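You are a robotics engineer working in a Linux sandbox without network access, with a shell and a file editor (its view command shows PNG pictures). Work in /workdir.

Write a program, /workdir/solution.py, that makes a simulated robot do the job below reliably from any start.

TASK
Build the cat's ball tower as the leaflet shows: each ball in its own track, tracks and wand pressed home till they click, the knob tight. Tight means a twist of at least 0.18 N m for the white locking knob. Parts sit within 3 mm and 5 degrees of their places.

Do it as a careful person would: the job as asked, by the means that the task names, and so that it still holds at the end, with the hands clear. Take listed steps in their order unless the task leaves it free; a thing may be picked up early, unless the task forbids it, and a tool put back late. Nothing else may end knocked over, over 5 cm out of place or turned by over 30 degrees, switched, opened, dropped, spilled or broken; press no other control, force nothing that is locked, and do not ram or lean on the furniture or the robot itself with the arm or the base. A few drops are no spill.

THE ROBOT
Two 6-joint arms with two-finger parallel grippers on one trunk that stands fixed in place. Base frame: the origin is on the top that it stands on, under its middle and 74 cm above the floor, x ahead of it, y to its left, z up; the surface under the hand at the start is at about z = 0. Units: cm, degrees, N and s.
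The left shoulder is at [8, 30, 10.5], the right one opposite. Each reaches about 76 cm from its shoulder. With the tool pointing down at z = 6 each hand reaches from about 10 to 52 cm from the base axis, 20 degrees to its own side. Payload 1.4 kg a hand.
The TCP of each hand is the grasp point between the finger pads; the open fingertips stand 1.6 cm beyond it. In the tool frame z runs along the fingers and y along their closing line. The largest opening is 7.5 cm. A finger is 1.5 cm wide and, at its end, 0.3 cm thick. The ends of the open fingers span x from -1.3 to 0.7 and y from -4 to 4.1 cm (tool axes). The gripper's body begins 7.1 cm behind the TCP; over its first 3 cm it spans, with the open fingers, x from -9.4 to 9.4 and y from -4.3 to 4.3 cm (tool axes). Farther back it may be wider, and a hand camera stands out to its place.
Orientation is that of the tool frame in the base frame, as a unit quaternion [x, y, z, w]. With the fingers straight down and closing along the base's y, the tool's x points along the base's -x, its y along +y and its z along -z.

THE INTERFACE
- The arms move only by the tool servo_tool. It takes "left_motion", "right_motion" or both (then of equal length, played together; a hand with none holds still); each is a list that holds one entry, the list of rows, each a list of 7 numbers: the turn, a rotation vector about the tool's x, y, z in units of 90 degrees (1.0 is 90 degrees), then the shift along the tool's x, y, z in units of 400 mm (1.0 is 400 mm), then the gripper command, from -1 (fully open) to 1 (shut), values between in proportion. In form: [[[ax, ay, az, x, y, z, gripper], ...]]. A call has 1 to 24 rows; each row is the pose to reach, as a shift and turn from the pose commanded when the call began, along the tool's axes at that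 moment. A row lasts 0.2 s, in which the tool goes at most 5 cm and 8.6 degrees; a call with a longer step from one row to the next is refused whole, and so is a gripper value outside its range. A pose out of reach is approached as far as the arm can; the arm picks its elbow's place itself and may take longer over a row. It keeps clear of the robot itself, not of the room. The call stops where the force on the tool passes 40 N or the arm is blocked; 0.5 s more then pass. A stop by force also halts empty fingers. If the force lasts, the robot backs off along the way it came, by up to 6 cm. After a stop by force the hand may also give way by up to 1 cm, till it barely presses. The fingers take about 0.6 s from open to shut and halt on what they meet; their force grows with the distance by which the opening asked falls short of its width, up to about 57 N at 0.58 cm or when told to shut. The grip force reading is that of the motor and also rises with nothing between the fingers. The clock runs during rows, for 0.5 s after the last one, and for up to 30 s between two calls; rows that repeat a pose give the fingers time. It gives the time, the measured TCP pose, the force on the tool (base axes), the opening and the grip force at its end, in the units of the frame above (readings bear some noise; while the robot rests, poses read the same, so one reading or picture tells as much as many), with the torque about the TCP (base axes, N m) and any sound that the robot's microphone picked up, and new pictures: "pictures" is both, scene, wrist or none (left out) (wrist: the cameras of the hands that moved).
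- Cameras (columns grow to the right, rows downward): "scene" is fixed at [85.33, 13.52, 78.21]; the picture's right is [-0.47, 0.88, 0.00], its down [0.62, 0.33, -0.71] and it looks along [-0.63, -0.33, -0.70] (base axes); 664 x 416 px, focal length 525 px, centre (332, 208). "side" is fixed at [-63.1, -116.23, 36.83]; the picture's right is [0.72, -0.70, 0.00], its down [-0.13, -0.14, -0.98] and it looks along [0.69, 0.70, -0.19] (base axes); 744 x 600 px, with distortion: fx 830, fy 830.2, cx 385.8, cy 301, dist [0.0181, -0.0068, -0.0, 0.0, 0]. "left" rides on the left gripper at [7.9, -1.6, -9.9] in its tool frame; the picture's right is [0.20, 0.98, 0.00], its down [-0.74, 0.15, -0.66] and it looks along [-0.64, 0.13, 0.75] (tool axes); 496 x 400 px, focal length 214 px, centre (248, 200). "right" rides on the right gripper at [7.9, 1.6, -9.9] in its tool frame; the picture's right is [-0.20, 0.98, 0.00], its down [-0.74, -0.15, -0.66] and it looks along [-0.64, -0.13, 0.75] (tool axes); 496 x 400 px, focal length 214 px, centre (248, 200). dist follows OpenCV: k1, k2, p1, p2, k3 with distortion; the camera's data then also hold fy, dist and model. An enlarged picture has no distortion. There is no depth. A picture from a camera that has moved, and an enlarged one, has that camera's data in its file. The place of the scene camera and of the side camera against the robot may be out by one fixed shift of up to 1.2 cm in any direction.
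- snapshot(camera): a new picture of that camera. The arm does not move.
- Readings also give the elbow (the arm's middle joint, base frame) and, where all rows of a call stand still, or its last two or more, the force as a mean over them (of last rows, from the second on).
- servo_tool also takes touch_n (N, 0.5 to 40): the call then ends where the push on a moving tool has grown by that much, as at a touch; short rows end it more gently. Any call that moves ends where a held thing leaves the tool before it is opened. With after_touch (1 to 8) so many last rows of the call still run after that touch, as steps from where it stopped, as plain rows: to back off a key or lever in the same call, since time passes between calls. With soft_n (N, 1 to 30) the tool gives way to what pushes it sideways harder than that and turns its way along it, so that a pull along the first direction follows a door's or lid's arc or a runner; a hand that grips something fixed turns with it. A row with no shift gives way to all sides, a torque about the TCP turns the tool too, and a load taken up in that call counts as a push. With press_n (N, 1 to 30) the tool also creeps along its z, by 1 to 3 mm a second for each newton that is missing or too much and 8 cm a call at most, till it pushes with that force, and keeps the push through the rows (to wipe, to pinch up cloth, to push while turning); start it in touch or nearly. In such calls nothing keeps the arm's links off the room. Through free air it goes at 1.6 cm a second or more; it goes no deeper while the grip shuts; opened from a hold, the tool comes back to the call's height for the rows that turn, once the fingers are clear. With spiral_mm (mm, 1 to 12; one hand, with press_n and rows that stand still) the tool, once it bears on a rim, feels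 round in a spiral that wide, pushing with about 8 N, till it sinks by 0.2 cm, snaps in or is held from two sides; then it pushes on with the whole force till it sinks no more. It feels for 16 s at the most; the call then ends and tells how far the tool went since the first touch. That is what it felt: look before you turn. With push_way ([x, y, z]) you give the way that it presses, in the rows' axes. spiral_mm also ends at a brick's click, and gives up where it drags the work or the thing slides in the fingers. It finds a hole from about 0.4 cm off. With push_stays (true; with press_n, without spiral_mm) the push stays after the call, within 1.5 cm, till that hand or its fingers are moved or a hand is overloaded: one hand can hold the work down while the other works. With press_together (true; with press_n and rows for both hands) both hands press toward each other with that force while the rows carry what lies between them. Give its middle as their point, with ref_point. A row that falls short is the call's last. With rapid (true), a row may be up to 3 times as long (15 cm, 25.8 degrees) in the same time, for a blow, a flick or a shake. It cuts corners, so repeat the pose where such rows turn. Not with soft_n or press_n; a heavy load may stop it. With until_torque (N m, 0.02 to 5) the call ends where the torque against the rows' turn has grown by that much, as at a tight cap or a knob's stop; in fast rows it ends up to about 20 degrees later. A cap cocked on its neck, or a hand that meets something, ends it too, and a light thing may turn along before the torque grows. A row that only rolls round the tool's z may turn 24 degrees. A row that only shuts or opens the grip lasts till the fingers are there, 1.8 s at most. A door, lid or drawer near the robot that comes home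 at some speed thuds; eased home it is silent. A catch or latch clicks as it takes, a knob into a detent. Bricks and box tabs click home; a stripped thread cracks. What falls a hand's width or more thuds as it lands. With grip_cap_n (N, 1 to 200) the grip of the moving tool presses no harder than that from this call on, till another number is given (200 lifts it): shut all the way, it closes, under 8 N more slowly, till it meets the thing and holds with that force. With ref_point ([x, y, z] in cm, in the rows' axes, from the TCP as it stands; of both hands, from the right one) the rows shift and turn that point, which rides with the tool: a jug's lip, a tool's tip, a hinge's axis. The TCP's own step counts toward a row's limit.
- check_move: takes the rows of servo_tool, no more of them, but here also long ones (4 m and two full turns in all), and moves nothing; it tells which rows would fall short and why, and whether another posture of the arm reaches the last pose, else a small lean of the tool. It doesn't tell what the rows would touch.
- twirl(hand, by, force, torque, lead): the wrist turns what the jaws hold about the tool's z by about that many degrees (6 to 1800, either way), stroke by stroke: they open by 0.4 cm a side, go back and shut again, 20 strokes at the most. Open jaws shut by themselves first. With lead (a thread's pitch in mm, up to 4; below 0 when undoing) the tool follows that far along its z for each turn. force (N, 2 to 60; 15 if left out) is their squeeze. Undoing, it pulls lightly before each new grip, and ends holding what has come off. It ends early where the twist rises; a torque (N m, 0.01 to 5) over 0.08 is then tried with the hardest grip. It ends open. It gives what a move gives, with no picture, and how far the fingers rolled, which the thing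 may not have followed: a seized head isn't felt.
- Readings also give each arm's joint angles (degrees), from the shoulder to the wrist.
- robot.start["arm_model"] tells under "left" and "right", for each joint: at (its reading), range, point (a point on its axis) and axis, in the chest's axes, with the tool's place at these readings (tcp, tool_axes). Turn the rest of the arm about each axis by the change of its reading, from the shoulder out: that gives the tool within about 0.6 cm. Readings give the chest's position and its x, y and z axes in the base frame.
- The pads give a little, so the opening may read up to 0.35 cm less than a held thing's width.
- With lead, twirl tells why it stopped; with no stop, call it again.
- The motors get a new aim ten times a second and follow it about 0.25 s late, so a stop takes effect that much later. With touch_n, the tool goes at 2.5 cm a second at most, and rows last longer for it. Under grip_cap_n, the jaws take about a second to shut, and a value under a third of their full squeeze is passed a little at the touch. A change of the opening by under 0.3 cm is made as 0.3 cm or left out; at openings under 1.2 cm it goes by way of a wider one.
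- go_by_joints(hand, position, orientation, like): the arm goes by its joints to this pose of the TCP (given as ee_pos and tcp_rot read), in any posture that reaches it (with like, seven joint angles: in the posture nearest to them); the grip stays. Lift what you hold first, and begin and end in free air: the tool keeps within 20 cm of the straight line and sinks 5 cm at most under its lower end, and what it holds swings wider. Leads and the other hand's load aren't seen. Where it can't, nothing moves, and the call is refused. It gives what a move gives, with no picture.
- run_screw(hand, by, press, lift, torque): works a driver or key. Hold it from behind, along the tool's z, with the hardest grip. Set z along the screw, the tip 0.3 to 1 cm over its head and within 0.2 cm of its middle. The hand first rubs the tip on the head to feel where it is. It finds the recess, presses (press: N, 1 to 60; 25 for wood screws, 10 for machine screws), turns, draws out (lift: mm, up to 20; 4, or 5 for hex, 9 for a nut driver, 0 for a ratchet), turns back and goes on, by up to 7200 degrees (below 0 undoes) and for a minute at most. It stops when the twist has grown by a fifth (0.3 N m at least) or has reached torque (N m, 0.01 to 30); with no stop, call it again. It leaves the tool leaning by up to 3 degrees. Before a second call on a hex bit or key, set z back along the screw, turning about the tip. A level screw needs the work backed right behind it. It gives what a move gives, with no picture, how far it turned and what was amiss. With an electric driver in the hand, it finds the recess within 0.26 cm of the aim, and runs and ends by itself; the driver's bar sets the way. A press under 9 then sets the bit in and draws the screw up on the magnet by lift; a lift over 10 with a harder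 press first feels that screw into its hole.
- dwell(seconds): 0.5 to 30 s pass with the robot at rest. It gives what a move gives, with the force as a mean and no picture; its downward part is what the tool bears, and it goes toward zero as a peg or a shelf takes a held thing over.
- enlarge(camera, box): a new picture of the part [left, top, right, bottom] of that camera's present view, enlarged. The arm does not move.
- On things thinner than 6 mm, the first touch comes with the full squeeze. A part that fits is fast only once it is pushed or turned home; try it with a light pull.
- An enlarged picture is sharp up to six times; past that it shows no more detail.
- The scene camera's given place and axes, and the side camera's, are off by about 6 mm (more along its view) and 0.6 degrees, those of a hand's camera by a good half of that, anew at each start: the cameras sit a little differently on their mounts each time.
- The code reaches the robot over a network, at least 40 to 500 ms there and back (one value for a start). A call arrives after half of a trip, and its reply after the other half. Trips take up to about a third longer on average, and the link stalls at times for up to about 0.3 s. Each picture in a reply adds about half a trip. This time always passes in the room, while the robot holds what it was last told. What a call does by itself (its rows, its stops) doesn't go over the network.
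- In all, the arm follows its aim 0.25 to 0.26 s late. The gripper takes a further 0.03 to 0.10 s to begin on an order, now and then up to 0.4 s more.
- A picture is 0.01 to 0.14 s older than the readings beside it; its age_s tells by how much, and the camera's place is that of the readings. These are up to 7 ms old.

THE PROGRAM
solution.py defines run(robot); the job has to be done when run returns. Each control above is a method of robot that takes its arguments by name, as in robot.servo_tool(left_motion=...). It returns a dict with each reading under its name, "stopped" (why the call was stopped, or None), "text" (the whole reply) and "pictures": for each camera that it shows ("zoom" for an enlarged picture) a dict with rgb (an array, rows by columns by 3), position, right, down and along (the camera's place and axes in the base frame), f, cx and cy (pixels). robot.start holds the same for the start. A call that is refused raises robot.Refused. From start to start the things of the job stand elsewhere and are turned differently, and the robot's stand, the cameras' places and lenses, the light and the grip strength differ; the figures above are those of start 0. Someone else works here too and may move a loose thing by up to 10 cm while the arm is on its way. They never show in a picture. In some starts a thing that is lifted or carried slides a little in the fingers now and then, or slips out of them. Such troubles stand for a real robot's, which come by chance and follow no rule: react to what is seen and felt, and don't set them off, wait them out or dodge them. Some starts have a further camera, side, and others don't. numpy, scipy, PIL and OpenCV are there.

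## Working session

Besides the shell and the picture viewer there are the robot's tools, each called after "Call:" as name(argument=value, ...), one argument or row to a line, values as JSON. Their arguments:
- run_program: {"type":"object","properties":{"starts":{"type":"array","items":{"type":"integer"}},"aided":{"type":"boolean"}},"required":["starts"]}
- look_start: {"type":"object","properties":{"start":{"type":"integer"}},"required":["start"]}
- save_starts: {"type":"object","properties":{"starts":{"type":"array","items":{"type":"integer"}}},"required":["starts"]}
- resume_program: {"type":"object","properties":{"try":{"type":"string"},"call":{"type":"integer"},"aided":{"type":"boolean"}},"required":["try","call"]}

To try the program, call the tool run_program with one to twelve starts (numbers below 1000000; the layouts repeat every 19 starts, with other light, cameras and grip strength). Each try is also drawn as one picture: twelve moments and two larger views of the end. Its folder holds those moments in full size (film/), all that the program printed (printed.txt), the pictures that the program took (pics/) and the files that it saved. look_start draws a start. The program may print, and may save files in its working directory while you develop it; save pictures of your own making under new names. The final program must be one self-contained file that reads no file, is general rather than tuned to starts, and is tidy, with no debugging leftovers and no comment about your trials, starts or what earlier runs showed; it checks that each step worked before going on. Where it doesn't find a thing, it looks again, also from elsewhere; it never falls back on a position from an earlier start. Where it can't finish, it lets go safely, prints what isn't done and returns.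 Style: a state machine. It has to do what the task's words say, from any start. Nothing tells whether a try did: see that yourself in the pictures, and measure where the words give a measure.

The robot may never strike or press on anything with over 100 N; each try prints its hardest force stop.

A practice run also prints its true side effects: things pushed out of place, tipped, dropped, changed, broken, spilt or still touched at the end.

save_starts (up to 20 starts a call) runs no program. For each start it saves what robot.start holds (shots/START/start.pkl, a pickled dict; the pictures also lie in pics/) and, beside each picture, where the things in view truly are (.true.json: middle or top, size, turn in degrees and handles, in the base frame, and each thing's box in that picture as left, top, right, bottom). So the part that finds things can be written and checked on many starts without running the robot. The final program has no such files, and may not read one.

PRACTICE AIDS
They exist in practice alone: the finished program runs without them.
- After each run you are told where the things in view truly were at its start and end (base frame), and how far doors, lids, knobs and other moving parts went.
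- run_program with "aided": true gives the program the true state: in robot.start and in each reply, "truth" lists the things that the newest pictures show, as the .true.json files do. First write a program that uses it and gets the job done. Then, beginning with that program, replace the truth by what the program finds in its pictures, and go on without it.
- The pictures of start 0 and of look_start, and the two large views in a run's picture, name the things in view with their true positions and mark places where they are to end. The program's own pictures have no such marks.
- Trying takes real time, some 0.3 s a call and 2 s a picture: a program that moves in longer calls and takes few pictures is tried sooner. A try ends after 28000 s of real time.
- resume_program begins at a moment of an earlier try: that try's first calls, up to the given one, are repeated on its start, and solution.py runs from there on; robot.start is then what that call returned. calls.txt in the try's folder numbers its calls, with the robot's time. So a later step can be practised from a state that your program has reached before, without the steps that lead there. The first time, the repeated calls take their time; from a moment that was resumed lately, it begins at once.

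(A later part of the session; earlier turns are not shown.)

```bash
cd /workdir/dev; cat p1_base.py p3_vision.py
```

```text
"""Builds the cat's ball tower with two soft arms and their hand cameras.

The job is a state machine (class Job, at the end). Below it lie the arm (kinematics,
friction compensation, self-calibration), the planner (which hand, how far it leans) and
the vision (colour search, then an edge fit of each part's known turned profile).
Lengths are in cm. Angles are in radians unless they are called degrees.
"""
from collections import namedtuple

import cv2
import numpy as np
from scipy.spatial.transform import Rotation

UP = np.array([0.0, 0.0, 1.0])
DEG = np.pi / 180
HANDS = ("left", "right")
WIDE_OPEN = 7.5


# ---------------------------------------------------------------- geometry

def turn(vector):
    return Rotation.from_rotvec(vector).as_matrix()


def turn_of(matrix):
    return Rotation.from_matrix(matrix).as_rotvec()


def pose(rotation=None, position=(0.0, 0.0, 0.0)):
    result = np.eye(4)
    if rotation is not None:
        result[:3, :3] = rotation
    result[:3, 3] = position
    return result


def inverse(frame):
    return pose(frame[:3, :3].T, -frame[:3, :3].T @ frame[:3, 3])


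def carry(frame, points):
    return np.asarray(points) @ frame[:3, :3].T + frame[:3, 3]


def shifted(frame, shift):
    return pose(frame[:3, :3], frame[:3, 3] + shift)


def unit(vector):
    vector = np.asarray(vector, float)
    return vector / np.maximum(np.linalg.norm(vector, axis=-1, keepdims=True), 1e-9)


def swing(source, target):
    """The smallest rotation that takes one direction to another."""
    axis = np.cross(source, target)
    return turn(unit(axis) * np.arctan2(np.linalg.norm(axis), np.dot(source, target)))


def angle_between(first, second):
    return float(np.arccos(np.clip(np.dot(unit(first), unit(second)), -1, 1)))


def about(axis, angle):
    """Rotation about the x, y or z axis (0, 1 or 2)."""
    c, s = np.cos(angle), np.sin(angle)
    i, j = (axis + 1) % 3, (axis + 2) % 3
    result = np.eye(3)
    result[i, i], result[i, j], result[j, i], result[j, j] = c, -s, s, c
    return result


FINGERS_DOWN = np.diag([-1.0, 1.0, -1.0])


def attitude(heading, lean):
    """Fingers down, their tips leaning towards the heading, their closing line level."""
    return about(2, heading) @ about(1, -lean) @ FINGERS_DOWN


# ---------------------------------------------------------------- kinematics

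class Linkage:
    """Closed-form kinematics. Joints: yaw, shoulder, elbow, wrist pitch, side tilt, roll."""

    def __init__(self, model, chest):
        at, limits = np.radians(model["at"]), np.radians(model["range"])
        points, axes = np.array(model["point"]) + chest, np.array(model["axis"])
        self.base = points[0, :2]
        self.shoulder_out = np.linalg.norm(points[1, :2] - self.base)
        self.shoulder_up = points[1, 2]
        self.upper = np.linalg.norm(points[3] - points[1])
        self.fore = np.linalg.norm(points[4] - points[3])
        self.crook = at[1] + at[3] - np.arccos((points[4, 2] - points[3, 2]) / self.fore)
        centre = points[6] + axes[6] * np.dot(points[5] - points[6], axes[6])
        self.drop = np.linalg.norm(centre - points[4])
        self.tool = np.array(model["tool_axes"]) @ (np.array(model["tcp"]) + chest - centre)
        side = (limits[5, 1] - limits[5, 0]) / 2
        self.low = np.array([-140 * DEG, limits[1, 0], self.crook, limits[4, 0], -side, limits[6, 0]])
        self.high = np.array([140 * DEG, limits[1, 1], limits[3, 1], limits[4, 1], side, limits[6, 1]])

    def chain(self, q):
        """Shoulder, elbow, wrist and wrist centre, and the tool's pose."""
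        out = np.array([np.cos(q[0]), np.sin(q[0]), 0.0])
        points = [np.r_[self.base, self.shoulder_up] + self.shoulder_out * out]
        slopes = (q[1], q[1] + q[2] - self.crook, q[1] + q[2] + q[3])
        for length, slope in zip((self.upper, self.fore, self.drop), slopes):
            points.append(points[-1] + length * (np.sin(slope) * out + np.cos(slope) * UP))
        rotation = (about(2, q[0]) @ about(1, slopes[2] - np.pi) @ about(0, q[4])
                    @ FINGERS_DOWN @ about(2, q[5]))
        return np.array(points), pose(rotation, points[-1] + rotation @ self.tool)

    def forward(self, q):
        return self.chain(q)[1]

    def solve(self, frame):
        """Joints for a tool pose. Beyond the reach the elbow comes out below its limit."""
        centre = frame[:3, 3] - frame[:3, :3] @ self.tool
        offset = centre[:2] - self.base
        yaw = np.arctan2(offset[1], offset[0])
        local = about(2, -yaw) @ frame[:3, :3] @ FINGERS_DOWN
        pitch = np.arctan2(local[0, 2], local[2, 2])
        side = -np.arcsin(np.clip(local[1, 2], -1, 1))
        roll = -np.arctan2(local[1, 0], local[1, 1])
        out = np.hypot(*offset) + self.drop * np.sin(pitch) - self.shoulder_out
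        up = centre[2] + self.drop * np.cos(pitch) - self.shoulder_up
        cosine = (out ** 2 + up ** 2 - self.upper ** 2 - self.fore ** 2) / (2 * self.upper * self.fore)
        bend = np.arccos(max(cosine, -1)) if cosine <= 1 else -np.sqrt(cosine - 1)
        shoulder = np.arctan2(out, up) - np.arctan2(self.fore * np.sin(bend), self.upper + self.fore * np.cos(bend))
        elbow = bend + self.crook
        return np.array([yaw, shoulder, elbow, np.pi + pitch - shoulder - elbow, side, roll])

    def slack(self, q):
        """Distance from the nearest joint limit; a nearly straight elbow counts as one."""
        return min(np.min(q - self.low), np.min(self.high - q), (q[2] - self.crook - 14 * DEG) / 2)

    def jacobian(self, q):
        """Shift and turn of the tool (base axes) for each joint."""
        points, frame = self.chain(q)
        across = np.array([-np.sin(q[0]), np.cos(q[0]), 0.0])
        side = np.cross(across, unit(points[2] - points[3]))
        axes = np.array([UP, across, across, across, side, frame[:3, 2]])
        pivots = np.array([np.r_[self.base, 0.0], *points, points[3]])
        return np.vstack([np.cross(axes, frame[:3, 3] - pivots).T, axes.T])

    def heading(self, position):
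        return np.arctan2(position[1] - self.base[1], position[0] - self.base[0])

    def radius(self, position):
        return np.hypot(position[1] - self.base[1], position[0] - self.base[0])

    def point(self, heading, radius, height):
        return np.r_[self.base + radius * np.array([np.cos(heading), np.sin(heading)]), height]

    def aimed(self, position, lean, twist=0.0):
        """A tool pose that leans away from the arm's base, twisted about the vertical."""
        return pose(attitude(self.heading(position) + twist, lean), position)


# ---------------------------------------------------------------- shapes

class Turned:
    """A turned solid about its z axis. The profile (radius, height) runs from its underside upwards."""

    CELL = 0.02

    def __init__(self, colour, profile):
        self.colour, self.profile = colour, np.array(profile, float)
        self.radius, self.top = self.profile.max(0)
        self.bottom = self.profile[:, 1].min()
        closed = np.vstack([[0, self.profile[0, 1]], self.profile, [0, self.profile[-1, 1]]]) - [0, self.bottom]
        solid = np.zeros((int((self.top - self.bottom) / self.CELL) + 6, int(self.radius / self.CELL) + 4), np.uint8)
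        cv2.fillPoly(solid, [np.round(closed / self.CELL + [0, 2]).astype(np.int32)], 1)
        self.solid = cv2.erode(solid, np.ones((3, 3), np.uint8)) > 0

    def raised(self, height):
        return Turned(self.colour, self.profile + [0, height])

    def lumps(self, eye):
        """Point sets whose convex hulls make up the solid."""
        rings = [ring_points(radius, height, np.arange(48) * np.pi / 24) for radius, height in self.profile]
        return [np.vstack(pair) for pair in zip(rings, rings[1:])]

    def edges(self, eye):
        """Points and tangents of the corners and side lines that are in view from the eye."""
        points, tangents = [], []
        for index, (radius, height) in enumerate(self.profile):
            count = int(np.clip(18 * radius, 20, 110))
            angles = (np.arange(count) + 0.37 * index) * 2 * np.pi / count
            points.append(ring_points(radius, height, angles))
            tangents.append(ring_points(1.0, 0.0, angles + np.pi / 2))
        bearing, distance = np.arctan2(eye[1], eye[0]), np.hypot(eye[0], eye[1])
        for (radius, low), (upper_radius, high) in zip(self.profile, self.profile[1:]):
            if radius == upper_radius and high > low + 0.5 and distance > radius:
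                heights = np.arange(low + 0.15, high - 0.1, 0.2)
                for side in (-1, 1):
                    points.append(ring_points(radius, heights, bearing + side * np.arccos(radius / distance)))
                    tangents.append(np.tile(UP, (len(heights), 1)))
        points, tangents = np.vstack(points), np.vstack(tangents)
        march = points[:, None] + unit(eye - points)[:, None] * np.geomspace(0.05, 16, 70)[:, None]
        rows = np.clip(np.round((march[..., 2] - self.bottom) / self.CELL + 2), 0, self.solid.shape[0] - 1)
        columns = np.minimum(np.round(np.hypot(march[..., 0], march[..., 1]) / self.CELL), self.solid.shape[1] - 1)
        seen = ~self.solid[rows.astype(int), columns.astype(int)].any(1)
        return points[seen], tangents[seen]


class Pin(Turned):
    """A piece that may be sunk in a hole: it hides things, but its edges can't be relied on."""

    def edges(self, eye):
        return np.zeros((0, 3)), np.zeros((0, 3))


class Ball:
    def __init__(self, colour, radius, height):
        self.colour, self.radius, self.centre = colour, radius, height * UP
        self.top, self.bottom = height + radius, height - radius

    def raised(self, height):
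        return Ball(self.colour, self.radius, self.centre[2] + height)

    def lumps(self, eye):
        return [self.edges(eye)[0]]

    def edges(self, eye):
        share = self.radius / np.linalg.norm(eye - self.centre)
        facing, angles = swing(UP, unit(eye - self.centre)), np.arange(60) * np.pi / 30
        rim = ring_points(self.radius * np.sqrt(1 - share ** 2), self.radius * share, angles)
        return self.centre + rim @ facing.T, ring_points(1.0, 0.0, angles + np.pi / 2) @ facing.T


def ring_points(radius, height, angle):
    return np.stack(np.broadcast_arrays(radius * np.cos(angle), radius * np.sin(angle), height), -1)


def track_profile(radius, rim, floor, peg, peg_top, peg_chamfer):
    """A dish with a rim, a ball channel, a platform, a hub and a peg."""
    chamfer, inner, platform, hub, hub_top = 0.12, radius - 0.35, radius - 3.75, 2.1, floor + 4.2
    return [(radius, 0.1), (radius, rim - chamfer), (radius - chamfer, rim), (inner + chamfer, rim),
            (inner, rim - chamfer), (inner, floor), (platform, floor), (platform, floor + 1 - chamfer),
            (platform - chamfer, floor + 1), (hub, floor + 1), (hub, hub_top - chamfer), (hub - chamfer, hub_top),
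            (peg, hub_top), (peg, peg_top - peg_chamfer), (peg - peg_chamfer, peg_top)]


SHAPES = {
    "foot": [Turned("purple", track_profile(8.85, 1.9, 0.7, 1.29, 5.9, 0.2))],
    "teal track": [Turned("teal", track_profile(7.65, 1.6, 0.4, 1.29, 5.6, 0.2))],
    "orange track": [Turned("orange", track_profile(6.45, 1.6, 0.4, 0.5, 7.4, 0.1))],
    "cover": [Turned("blue", [(5.2, 0), (5.2, 0.3), (1.8, 0.8), (1.8, 1.7), (1.7, 1.8), (0.625, 1.8)])],
    "knob": [Turned("white", [(1.65, 0), (1.7, 0.05), (1.7, 2.45), (1.65, 2.5), (0.3, 2.5)])],
    "wand": [Pin("red", [(0.28, 0), (0.28, 1.0)]), Turned("red", [(0.7, 1.0), (0.7, 2.45), (0.6, 2.55)]), Ball("red", 1.2, 7.8)],
    "yellow ball": [Ball("yellow", 1.75, 1.75)],
    "pink ball": [Ball("pink", 1.75, 1.75)],
    "green ball": [Ball("green", 1.75, 1.75)],
}

# Middle and half width of the hue (degrees), and least saturation.
COLOURS = {"red": (2, 10, 0.35), "orange": (23, 11, 0.27), "yellow": (52, 17, 0.27), "green": (131, 20, 0.33),
           "teal": (182, 17, 0.22), "blue": (220, 19, 0.22), "purple": (270, 22, 0.2), "pink": (326, 24, 0.22)}

# A finger's outline in the tool frame, y counted outwards from its pad: from its back, over its tip, to its far side.
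FINGER = np.array([(0.66, 2.09, -4.6), (0.64, 0.69, -1.24), (0.63, 0.22, 1.44), (0.6, 0.0, 1.42),
                   (-0.53, -0.07, 1.23), (-4.45, 0.18, -2.99)])


def finger_points(outline, gap, side):
    return (np.asarray(outline) + [0, gap / 2, 0]) * [1, side, 1]


def hand_lumps(gap):
    """The fingers and the gripper's body, as the hand camera sees them."""
    finger = [*FINGER, (0.8, 0.1, -7.0), (0.8, 2.5, -5.4), (0.8, 2.5, -7.5), (-8.0, 0.3, -7.0)]
    body = [(x, y, z) for x in (-9.0, 1.8) for y in (-5.0, 5.0) for z in (-7.0, -12.0)]
    return [finger_points(finger, gap, -1), finger_points(finger, gap, 1), np.array(body)]


# ---------------------------------------------------------------- pictures

class Picture:
    """A picture with its camera's pose, and a mask of what hides the table in it."""

    def __init__(self, data):
        axes = Rotation.from_matrix(np.array([data["right"], data["down"], data["along"]]).T).as_matrix()
        self.camera = pose(axes, data["position"])
        self.f, self.centre = data["f"], np.array([data["cx"], data["cy"]]) - 0.5
        self.rgb = cv2.GaussianBlur(np.asarray(data["rgb"], np.float32), (0, 0), 0.7)
        self.hsv = cv2.cvtColor(self.rgb, cv2.COLOR_RGB2HSV)
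        self.hidden = np.zeros(self.rgb.shape[:2], np.float32)
        self.tints = {}

    def blend(self, pictures):
        self.rgb = np.mean([picture.rgb for picture in pictures], 0)
        self.hsv = cv2.cvtColor(self.rgb, cv2.COLOR_RGB2HSV)

    def project(self, points):
        local = carry(inverse(self.camera), points)
        return self.f * local[..., :2] / np.maximum(local[..., 2:], 0.3) + self.centre

    def scale(self, point):
        """Pixels for a cm at that place."""
        return self.f / max(carry(inverse(self.camera), point)[2], 3.0)

    def tint(self, colour):
        """How surely each pixel has that colour, from 0 to 1."""
        if colour not in self.tints:
            hue, saturation, value = np.moveaxis(self.hsv, 2, 0)
            if colour == "white":
                level = np.log(value + 20) / np.log(2.0) - 8.1
                self.tints[colour] = (1 + level / 1.5) * np.clip((0.4 - saturation) / 0.1, 0.7, 1)
            else:
                middle, width, least = COLOURS[colour]
                off = np.abs((hue - middle + 180) % 360 - 180)
                least = least * np.interp(value, (225, 250), (1, 0.55)).astype(np.float32)
                self.tints[colour] = (np.clip((width - off) / 4 + 0.5, 0, 1) * np.clip((saturation - least) / 0.1 + 0.5, 0, 1)
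                                      * np.clip(value / 12 - 1, 0, 1))
        return self.tints[colour]

    def mask(self, lumps, frame):
        result = np.zeros(self.hidden.shape, np.float32)
        for lump in lumps:
            pixels = np.round(16 * np.clip(self.project(carry(frame, lump)), -4000, 4000)).astype(np.int32)
            cv2.fillConvexPoly(result, cv2.convexHull(pixels), 1.0, shift=4)
        return result

    def shape_mask(self, shapes, frame):
        eye = carry(inverse(frame), self.camera[:3, 3])
        return self.mask([lump for shape in shapes for lump in shape.lumps(eye)], frame)

    def hide(self, mask, margin):
        self.hidden = np.maximum(self.hidden, grown(mask, margin))

    def normals(self, points, tangents):
        pixels = self.project(points)
        along = unit(self.project(points + 0.02 * tangents) - pixels)
        return pixels, np.c_[along[:, 1], -along[:, 0]]

    def edge_strength(self, pixels, normals):
        step = np.linalg.norm(sample(self.rgb, pixels + normals) - sample(self.rgb, pixels - normals), axis=-1)
        return step / (sample(self.hsv[..., 2], pixels) + 40)

    def nearest_edges(self, pixels, normals, reach):
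        """The offset of the nearest clear edge along each normal, and how far it can be trusted."""
        offsets = np.arange(-reach - 0.5, reach + 0.6, 0.5)
        strength = self.edge_strength(pixels[:, None] + normals[:, None] * offsets[:, None], 0.8 * normals[:, None])
        return peaks(strength, offsets, np.sqrt(np.minimum(strength, 0.3)) * np.exp(-2.5 * (offsets / reach) ** 2), 0.12)

    def best_shift(self, points, tangents, reach):
        """The shift, up to the reach along each axis, that best lays the points on edges of the picture."""
        normals, best = self.normals(points, tangents)[1], np.zeros(3)
        if len(points):
            cube, step = np.stack(np.meshgrid(*[np.arange(-8, 9)] * 3), -1).reshape(-1, 3), np.asarray(reach) / 8
            for _ in range(3):
                shifts, width = best + step * cube, max(0.8 * step.max() * self.scale(points.mean(0)), 0.8)
                strength = self.edge_strength(self.project(points + shifts[:, None]), width * normals)
                merit = np.sqrt(np.minimum(strength, 0.5)).mean(1) - 0.02 * ((shifts / reach) ** 2).sum(1)
                best, step = shifts[merit.argmax()], step / 3.5
        return best

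    def colour_edges(self, colour, pixels, outward, reach):
        """The offset along each outward normal at which the colour ends, and how far it can be trusted."""
        offsets = np.linspace(-reach, reach, 31)
        places = pixels[:, None] + outward[:, None] * offsets[:, None]
        steps = np.array([1.0, 2.0, 3.5]) * max(1.0, reach / 12)
        tint = self.tint(colour)
        drop = np.mean([sample(tint, places - step * outward[:, None]) - sample(tint, places + step * outward[:, None])
                        for step in steps], 0)
        drop *= 1 - sample(self.hidden, places + steps[-1] * outward[:, None], 1.0)
        return peaks(drop, offsets, drop * np.exp(-0.7 * (offsets / reach) ** 2), 0.8)


def sample(image, pixels, outside=0.0):
    flat = np.asarray(pixels, np.float32).reshape(-1, 2)
    padded = np.zeros((-(-max(len(flat), 1) // 1024) * 1024, 2), np.float32)
    padded[:len(flat)] = flat
    values = cv2.remap(image, padded.reshape(-1, 1024, 2), None, cv2.INTER_LINEAR, borderValue=outside)
    return values.reshape(len(padded), -1)[:len(flat)].reshape(np.shape(pixels)[:-1] + image.shape[2:])


def grown(mask, margin):
    size = 2 * int(round(abs(margin))) + 1
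    return (cv2.dilate if margin > 0 else cv2.erode)(mask, cv2.getStructuringElement(cv2.MORPH_ELLIPSE, (size, size)))


def peaks(values, offsets, merit, clear):
    """In each row the local maximum of the most merit: its offset, and a weight that is 1 from 'clear' on."""
    is_peak = (values[:, 1:-1] >= values[:, :-2]) & (values[:, 1:-1] > values[:, 2:])
    rows, best = np.arange(len(values)), (is_peak * merit[:, 1:-1]).argmax(1) + 1
    before, peak, after = (values[rows, best + k] for k in (-1, 0, 1))
    between = np.clip(0.5 * (before - after) / np.minimum(before - 2 * peak + after, -1e-6), -0.5, 0.5)
    weight = is_peak[rows, best - 1] * np.clip((peak / clear - 0.25) / 0.75, 0, 1)
    return offsets[best] + between * (offsets[1] - offsets[0]), weight


# ---------------------------------------------------------------- fitting

def nudged(frame, change):
    """The frame shifted by the first three numbers, and tilted about x and y by the last two."""
    return pose(turn([change[3], change[4], 0.0]) @ frame[:3, :3], frame[:3, 3] + change[:3])


class Fit:
    """Fits a stack of shapes, lowest first, to a picture: place and tilt, each held loosely to a guess.

    spread tells how far the guess may be out: sideways, in height and in tilt.
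    riders are shapes that sit loosely on the stack: they only hide a part of it.
    """

    def __init__(self, picture, shapes, guess, spread, riders=()):
        self.picture, self.shapes, self.guess, self.riders = picture, shapes, guess, riders
        self.spread = np.array(spread)[[0, 0, 1, 2, 2]]
        self.change, self.frame = np.zeros(5), guess
        self.scale = picture.scale(carry(guess, (shapes[0].bottom + shapes[-1].top) / 2 * UP))
        starts = [self.likely_shift(2 * self.spread[:3])]
        if shapes[0].colour == "white":
            self.follow_edges(starts.pop())
        else:
            reach = max(2 * spread[0] * self.scale, 5.0)
            while reach > 2.5:
                self.survey()
                self.follow_outline(reach)
                reach *= 0.55
            starts.append(self.likely_shift(np.minimum(2 * self.spread[:3], 0.8)))
        self.survey()
        starts += self.likely_tilts() if spread[2] > 0.6 * DEG else [self.change]
        self.support = self.follow_edges(max(map(self.follow_edges, starts), key=lambda trial: trial[0])[1])[0]
        doubts = np.sqrt(np.diag(np.linalg.inv(self.certainty)))
        self.doubt, self.tilt_doubt = doubts[:2].max(), doubts[3:].max()
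        self.survey()

    def survey(self):
        """Lists the edge points that are in view, and measures how well the colours agree."""
        picture = self.picture
        hidden = np.maximum(picture.hidden, grown(picture.shape_mask(self.riders, self.frame), 1 + 0.15 * self.scale))
        eye = carry(inverse(self.frame), picture.camera[:3, 3])
        self.outlines, found, in_view, coloured = [], [], 0.0, 0.0
        for shape in self.shapes[::-1]:
            mask = picture.shape_mask([shape], self.frame)
            points, tangents = shape.edges(eye)
            pixels, normals = picture.normals(carry(self.frame, points), tangents @ self.frame[:3, :3].T)
            free = sum(sample(hidden, pixels + k * normals, 1.0) for k in (-3, 3)) < 0.01
            side = np.round(sample(mask, pixels - 1.5 * normals) - sample(mask, pixels + 1.5 * normals))
            rim = free & (side != 0)
            self.outlines.append((shape.colour, points[rim], tangents[rim] * side[rim, None]))
            found.append(np.c_[points, tangents][free])
            shown = grown(mask, -1) * (1 - hidden)
            in_view += shown.sum()
            coloured += (shown * (picture.hsv[..., 1] < 0.35 if shape.colour == "white" else picture.tint(shape.colour))).sum()
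            hidden = np.maximum(hidden, grown(mask, 1))
        self.points, self.tangents = np.hsplit(np.vstack(found), 2)
        self.colour = coloured / max(in_view, 1.0)

    def view(self, points, tangents):
        """Pixels and normals of the edge points, and how a change of the pose moves them along the normals."""
        pixels, normals = self.picture.normals(carry(self.frame, points), tangents @ self.frame[:3, :3].T)
        moved = [self.picture.project(carry(nudged(self.frame, step), points)) for step in 1e-3 * np.eye(5)]
        return pixels, normals, np.array([((shift - pixels) * normals).sum(1) / 1e-3 for shift in moved]).T

    def update(self, slopes, offsets, weights, noise, spread):
        """A robust least-squares step. Neighbouring points err alike, so they count for less."""
        step = np.zeros(5)
        for slack in (6, 3, 1.5, 1, 1):
            weight = 0.15 * weights / noise ** 2 / (1 + ((offsets - slopes @ step) / (slack * noise)) ** 2)
            self.certainty = slopes.T @ (slopes * weight[:, None]) + np.diag(spread ** -2.0)
            step = np.linalg.solve(self.certainty, slopes.T @ (weight * offsets) - self.change / spread ** 2)
        self.change = self.change + step
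        self.frame = nudged(self.guess, self.change)

    def follow_outline(self, reach):
        parts = []
        for colour, points, tangents in self.outlines:
            pixels, outward, slopes = self.view(points, tangents)
            parts.append(np.column_stack([slopes, *self.picture.colour_edges(colour, pixels, outward, reach)]))
        table = np.vstack(parts)
        self.update(table[:, :5], table[:, 5], table[:, 6], max(reach / 8, 0.7), np.minimum(self.spread, [9, 9, 9, DEG, DEG]))

    def likely_shift(self, reach):
        """A change without tilt, near the present one, that best matches all edges."""
        self.survey()
        level, few = shifted(self.guess, self.change[:3]), slice(None, None, 1 + len(self.points) // 170)
        shift = self.picture.best_shift(carry(level, self.points[few]), self.tangents[few] @ level[:3, :3].T, reach)
        return np.r_[self.change[:3] + shift, 0.0, 0.0]

    def likely_tilts(self):
        """Changes that keep the outline where it is and best match the inner edges."""
        tilts = np.linspace(-2.2, 2.2, 13) * self.spread[3]
        tilts = np.stack(np.meshgrid(tilts, tilts), -1).reshape(-1, 2)
        steps = np.c_[-tilts @ np.linalg.solve(self.certainty[:3, :3], self.certainty[:3, 3:]).T, tilts]
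        pixels, normals, slopes = self.view(self.points, self.tangents)
        strength = self.picture.edge_strength(pixels + normals * (steps @ slopes.T)[..., None], 1.2 * normals)
        merit = np.sqrt(np.minimum(strength, 0.3)).sum(1).astype(np.float32).reshape(13, 13)
        merit *= merit >= cv2.dilate(merit, np.ones((3, 3), np.uint8))
        return [self.change, *(self.change + steps[np.argsort(-merit.ravel())[:3]])]

    def follow_edges(self, change):
        """The share of the edge points that find their edge, and the change that does it."""
        self.change, self.frame = change, nudged(self.guess, change)
        for reach in (3.5, 3, 2.5, 2, 2):
            pixels, normals, slopes = self.view(self.points, self.tangents)
            offsets, weights = self.picture.nearest_edges(pixels, normals, reach)
            self.update(slopes, offsets, weights, reach / 5, self.spread)
        return (weights * np.exp(-0.5 * (offsets / 0.8) ** 2)).sum() / max(len(weights), 1), self.change


def camera_offset(picture, gap):
    """How far a hand camera, given in the tool frame, sits from its given place, judged by the open fingers."""
    points, tangents = [], []
    for side in (-1, 1):
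        outline = finger_points(FINGER, gap, side)
        for first, second, count in zip(outline, outline[1:], (12, 10, 3, 5, 14)):
            points.append(np.linspace(first, second, count + 2)[1:-1])
            tangents.append(np.tile(unit(second - first), (count, 1)))
    points = np.vstack(points)
    normals = picture.normals(points, np.vstack(tangents))[1]
    best, cube = np.zeros(3), np.stack(np.meshgrid(*[np.arange(-10, 11)] * 3), -1).reshape(-1, 3)
    for step, width in ((0.12, 2.0), (0.025, 0.8)):
        offsets = best + step * cube
        strength = picture.edge_strength(picture.project(points - offsets[:, None]), width * normals)
        best = offsets[(np.sqrt(strength).mean(1) - 0.02 * (offsets ** 2).sum(1)).argmax()]
    return best


def search(picture, shape, floor, area):
    """Where on the floor, within the area (least and most x and y), a shape seems to stand: scores and places, best first."""
    height = floor + (shape.centre[2] if isinstance(shape, Ball) else shape.profile[shape.profile[:, 0] == shape.radius, 1].max())
    cell = shape.radius / 9
    xs, ys = (np.arange(low - 14 * cell, high + 14 * cell, cell) for low, high in area)
    pixels = picture.project(np.stack(np.broadcast_arrays(xs[:, None], ys, height), -1))
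    in_view = 1 - sample(picture.hidden, pixels, 1.0)
    tint = sample(picture.tint(shape.colour), pixels) * in_view
    grid = np.mgrid[-14:15, -14:15] / 9
    radii = np.hypot(*grid)

    def mean(region):
        kernel = region.astype(np.float32) / region.sum()
        share = cv2.filter2D(in_view, -1, kernel)
        return cv2.filter2D(tint, -1, kernel) / np.maximum(share, 0.05), np.minimum(share / 0.55, 1)

    ring = (radii >= 1.15) & (radii <= 1.55)
    (inner, inner_share), (around, around_share) = mean((radii >= 0.3) & (radii <= 0.9)), mean(ring)
    if shape.colour == "white":
        # Corners of white things look like a disc from one side only.
        halves = [ring & (grid[0] * np.cos(angle) + grid[1] * np.sin(angle) > 0) for angle in np.arange(8) * np.pi / 4]
        inner, around = 2 * inner, 2 * np.max([mean(half)[0] for half in halves], 0)
    score = ((inner - around) * inner_share * around_share)[14:-14, 14:-14]
    found = []
    for _ in range(3):
        row, column = np.unravel_index(score.argmax(), score.shape)
        found.append((float(score[row, column]), np.array([xs[row + 14], ys[column + 14], floor])))
        score[max(row - 12, 0):row + 13, max(column - 12, 0):column + 13] = 0
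    return found
```

```bash
cd /workdir/dev; cat p4_arm.py
```

```text
# ---------------------------------------------------------------- one arm

STIFFNESS = np.array([80.0, 80.0, 80.0, 10.0, 10.0, 10.0])  # N m for a radian between a joint and its command


class Arm:
    """One hand and its camera. Poses given to it and by it are true ones, as far as it has learnt its errors."""

    def __init__(self, robot, hand):
        self.robot, self.hand = robot, hand
        self.link = Linkage(robot.start["arm_model"][hand], np.array(robot.start["chest position"]))
        self.band = np.radians([0.3, 0.6, 0.85, 0.75, 0.55, 0.5])
        self.lag, self.way, self.surplus = np.zeros(6), np.zeros(6), np.zeros(6)
        self.opening = WIDE_OPEN
        self.errors = np.zeros(15)
        self.doubt = np.diag(np.r_[np.radians([1, 1, 1, 1.5, 1.5, 1, 1, 1, 1, 1, 0.5, 0.5, 0.3, 0.3]), 0.3] ** 2)
        self.heard = []
        self.note(robot.start)
        self.lens = Picture(robot.start["pictures"][hand])
        self.given_mount = self.mount = inverse(self.frame) @ self.lens.camera

    # -- what the arm knows of itself

    def note(self, reply):
        def value(name):
            return reply[f"{self.hand}_{name}"]
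        self.joints = self.link.solve(pose(Rotation.from_quat(value("tcp_rot")).as_matrix(), value("ee_pos")))
        self.gap, self.force, self.moment = value("finger_gap"), np.array(value("ft_force")), np.array(value("moment"))
        if reply.get("heard"):
            self.heard.append(str(reply["heard"]))
        return reply

    def error_model(self, q):
        """Shift and turn of the tool for each error: joint offsets, sag, a tilted base, and a local rest."""
        slopes, frame = self.link.jacobian(q), self.link.forward(q)
        weight = np.cross(frame[:3, 2], 15 * UP) @ slopes[3:] - slopes[2]
        reach = frame[:3, 3] - np.r_[self.link.base, 0.0]
        base = np.array([np.r_[np.cross(axis, reach), axis] for axis in np.eye(3)[:2]]).T
        local = np.zeros((6, 3))
        local[3:, :2], local[2, 2] = about(2, q[0])[:, :2], 1
        return np.hstack([slopes, slopes[:, 1:5] * weight[1:5] / 25, base, local])

    def true_pose(self, q):
        frame, error = self.link.forward(q), self.error_model(q) @ self.errors
        return pose(turn(error[3:]) @ frame[:3, :3], frame[:3, 3] + error[:3])

    @property
    def frame(self):
        return self.true_pose(self.joints)

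    def solve(self, frame):
        q = self.link.solve(frame)
        for _ in range(2):
            error = self.error_model(q) @ self.errors
            q = self.link.solve(pose(turn(-error[3:]) @ frame[:3, :3], frame[:3, 3] - error[:3]))
        return q

    def learn(self, picture, frame, floor, floor_doubt):
        """Learns from a thing that stands level on a known floor. Tells whether it can be so."""
        model = self.error_model(picture.joints)
        rise = model[2] + np.cross(model[3:].T, frame[:3, 3] - picture.tool[:3, 3])[:, 2]
        slopes = np.vstack([rise, np.cross(model[3:].T, frame[:3, 2]).T[:2]])
        misfit = np.array([floor - frame[2, 3], -frame[0, 2], -frame[1, 2]])
        doubt = self.doubt + np.diag(np.r_[np.zeros(12), 0.2 * DEG, 0.2 * DEG, 0.06] ** 2)
        spread = slopes @ doubt @ slopes.T + np.diag([floor_doubt, 0.25 * DEG, 0.25 * DEG]) ** 2
        if misfit @ np.linalg.solve(spread, misfit) > 30:
            return False
        gain = doubt @ slopes.T @ np.linalg.inv(spread)
        self.errors, self.doubt = self.errors + gain @ misfit, doubt - gain @ slopes @ doubt
        self.locate(picture)
        return True

    # -- looking

    def locate(self, picture):
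        picture.tool = self.true_pose(picture.joints)
        picture.camera = picture.tool @ self.mount

    def picture(self, data):
        picture = Picture(data)
        picture.joints = self.link.solve(picture.camera @ inverse(self.given_mount))
        self.locate(picture)
        picture.hide(picture.mask(hand_lumps(self.gap), picture.tool), 2 + picture.f / 120)
        return picture

    def look(self, points=None):
        """A picture of the whole view, or an enlarged one of the part that holds the points."""
        if points is None:
            return self.picture(self.robot.snapshot(camera=self.hand)["pictures"][self.hand])
        self.lens.camera = self.frame @ self.mount
        pixels, size = self.lens.project(points), np.array(self.lens.hidden.shape[::-1])
        low, high = np.clip(pixels.min(0), 0, size), np.clip(pixels.max(0), 0, size)
        half = size * np.clip(((high - low) / size).max(), 0.25, 1) / 2
        middle = np.clip((low + high) / 2, half, size - half)
        box = [int(v) for v in (*(middle - half), *(middle + half))]
        return self.picture(self.robot.enlarge(camera=self.hand, box=box)["pictures"]["zoom"])

    def find_mount(self, pictures):
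        """Finds the camera's true place from the open fingers, which stand out in the mean of several pictures."""
        self.lens.blend(pictures)
        self.lens.camera = self.given_mount
        self.mount = shifted(self.given_mount, camera_offset(self.lens, self.gap))

    # -- moving

    def send(self, commands, opening, **options):
        """Plays joint commands, the first of which is in force now. Long steps are split."""
        frames = [self.link.forward(commands[0])]
        for first, second in zip(commands, commands[1:]):
            step = inverse(frames[-1]) @ self.link.forward(second)
            count = 1 + int(max(np.linalg.norm(step[:3, 3]) / 4.5, np.linalg.norm(turn_of(step[:3, :3])) / (7.5 * DEG)))
            frames += [self.link.forward(q) for q in np.linspace(first, second, count + 1)[1:]]
        self.opening = opening
        for begin in range(0, len(frames) - 1, 24):
            steps = [inverse(frames[begin]) @ frame for frame in frames[begin + 1:begin + 25]]
            rows = [[float(v) for v in (*turn_of(step[:3, :3]) / (90 * DEG), *step[:3, 3] / 40, 1 - 2 * opening / WIDE_OPEN)]
                    for step in steps]
            reply = self.note(self.robot.servo_tool(**{f"{self.hand}_motion": [rows]}, **options))
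            if reply["stopped"]:
                break
        self.lag = commands[-1] - self.joints
        if reply["stopped"]:
            self.lag, self.way = np.zeros(6), np.zeros(6)
        return reply

    def follow(self, frames, opening=None, touching=False, force=0.0, **options):
        """Goes through the poses. A joint trails its command by a dead band, so the command leads by as much.

        In free air, short moves that reverse a joint show how wide its band is just now.
        A tool that is touching something may also bear down on it with a force.
        """
        start, lead, way = self.joints, np.clip(self.lag - self.spring(self.joints, force), -self.band, self.band), np.zeros(6)
        anchor, commands = start, [start + self.lag]
        for frame in frames:
            change = self.solve(frame) - anchor
            moves = np.abs(change) > np.where(change * lead > 0, 0.02, 0.12) * DEG
            anchor, way = anchor + moves * change, np.where(moves, np.sign(change), way)
            lead = np.where(moves, way * self.band, lead)
            commands.append(anchor + lead + self.spring(anchor, force))
        reversals, self.way = way * self.way < 0, np.where(way, way, self.way)
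        reply = self.send(commands + commands[-1:] * 2, self.opening if opening is None else opening, **options)
        if not touching and self.way.any():
            if np.abs(anchor - start).max() < 8 * DEG:
                excess = np.clip(way * self.lag - self.band, -0.6 * DEG, 0.6 * DEG)
                self.band = np.clip(self.band + 0.2 * reversals * excess, 0.15 * DEG, 1.6 * DEG)
            usual = np.where(way, way * self.band, np.clip(self.lag, -self.band, self.band))
            self.lag, self.surplus = usual, self.surplus + self.lag - usual
        return reply

    def line(self, start, goal, pace):
        """Poses from one to the other, round the arm's base, a pace (cm) apart."""
        ends = []
        for frame in (start, goal):
            heading = self.link.heading(frame[:3, 3])
            ends += [np.array([heading, self.link.radius(frame[:3, 3]), frame[2, 3]]), about(2, -heading) @ frame[:3, :3]]
        first, first_attitude, last, last_attitude = ends
        change, twist = last - first, turn_of(first_attitude.T @ last_attitude)
        length = max(np.linalg.norm(change * [max(first[1], last[1]), 1, 1]), 25 * np.linalg.norm(twist))
        frames = []
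        for share in np.linspace(0, 1, 2 + int(length / pace))[1:]:
            heading, radius, height = first + share * change
            frames.append(pose(about(2, heading) @ first_attitude @ turn(share * twist), self.link.point(heading, radius, height)))
        return frames

    def go(self, goal, pace=2.0, **options):
        return self.follow(self.line(self.frame, goal, pace), **options)

    def settle(self, goal, pace, within):
        """Goes to the goal and makes up what is missing. Tells whether the way was free; if not, it stops pushing."""
        self.surplus = np.zeros(6)
        for attempt in range(3):
            reply = self.go(goal, pace)
            miss = np.linalg.norm(self.frame[:3, 3] - goal[:3, 3])
            if reply["stopped"] or miss < within:
                return not reply["stopped"]
            if attempt and miss > within + 0.5 and "out of reach" not in reply["text"]:
                self.lag = self.lag + self.surplus
                self.relax()
                return False
        return True

    def grip(self, opening, rows=4, **options):
        return self.send([self.joints + self.lag] * (rows + 1), opening, **options)

    def spring(self, q, force):
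        """How far the commands must lead the joints for the tool to push straight down with that force."""
        return -force * self.link.jacobian(q)[2] / 100 / STIFFNESS

    def bear_down(self, most):
        """Pushes straight down, harder and harder till a sound is heard, and takes the push off again."""
        start, correction = self.frame, np.zeros(6)
        for force in np.arange(3, most + 1, 3):
            q = self.solve(shifted(start, (self.frame[2, 3] - start[2, 3]) * UP))
            correction += 0.6 * (q - self.joints)
            reply = self.ramp(q + correction + self.spring(q, force), 3)
            if self.heard or reply["stopped"] or np.linalg.norm(self.frame[:2, 3] - start[:2, 3]) > 1.2:
                break
        self.relax()

    def relax(self):
        self.ramp(self.joints, 6)
        self.way = np.zeros(6)

    def ramp(self, command, rows):
        return self.send([*np.linspace(self.joints + self.lag, command, rows + 1), command], self.opening)

    def orbit(self, centre, angle, step):
        """Poses that turn the hand about the vertical through the centre."""
        start = shifted(self.frame, -centre)
        return [shifted(pose(about(2, part)) @ start, centre) for part in np.linspace(0, angle, 2 + int(abs(angle) / step))[1:]]

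    def rise(self, height):
        self.settle(self.leaned(shifted(self.frame, height * UP)), 1.0, 0.8)

    # -- what it can reach

    def ease(self, frame):
        """How easily the arm takes a pose, in degrees: below zero it can't, or its camera comes too near its shoulder."""
        q = self.solve(frame)
        shoulder, elbow = self.link.chain(q)[0][:2]
        room = np.inf
        for point in carry(frame, [self.given_mount[:3, 3], (0, 0, 0)]):
            along = np.clip(np.dot(point - shoulder, unit(elbow - shoulder)), -self.link.shoulder_up, self.link.upper)
            nearest = shoulder + along * (unit(elbow - shoulder) if along > 0 else UP)
            room = min(room, np.linalg.norm(point - nearest) - 8.5)
        return min(self.link.slack(q) / DEG - 1.5, 3 * room)

    def leaned(self, frame):
        """The pose, leaning out as much more as the arm needs to take it; unchanged if that doesn't help."""
        across = about(2, self.link.heading(frame[:3, 3]))[:, 1]
        for lean in np.arange(0, 60, 3) * DEG:
            trial = pose(turn(-lean * across) @ frame[:3, :3], frame[:3, 3])
            if self.ease(trial) > 0.5:
                return trial
        return frame
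```

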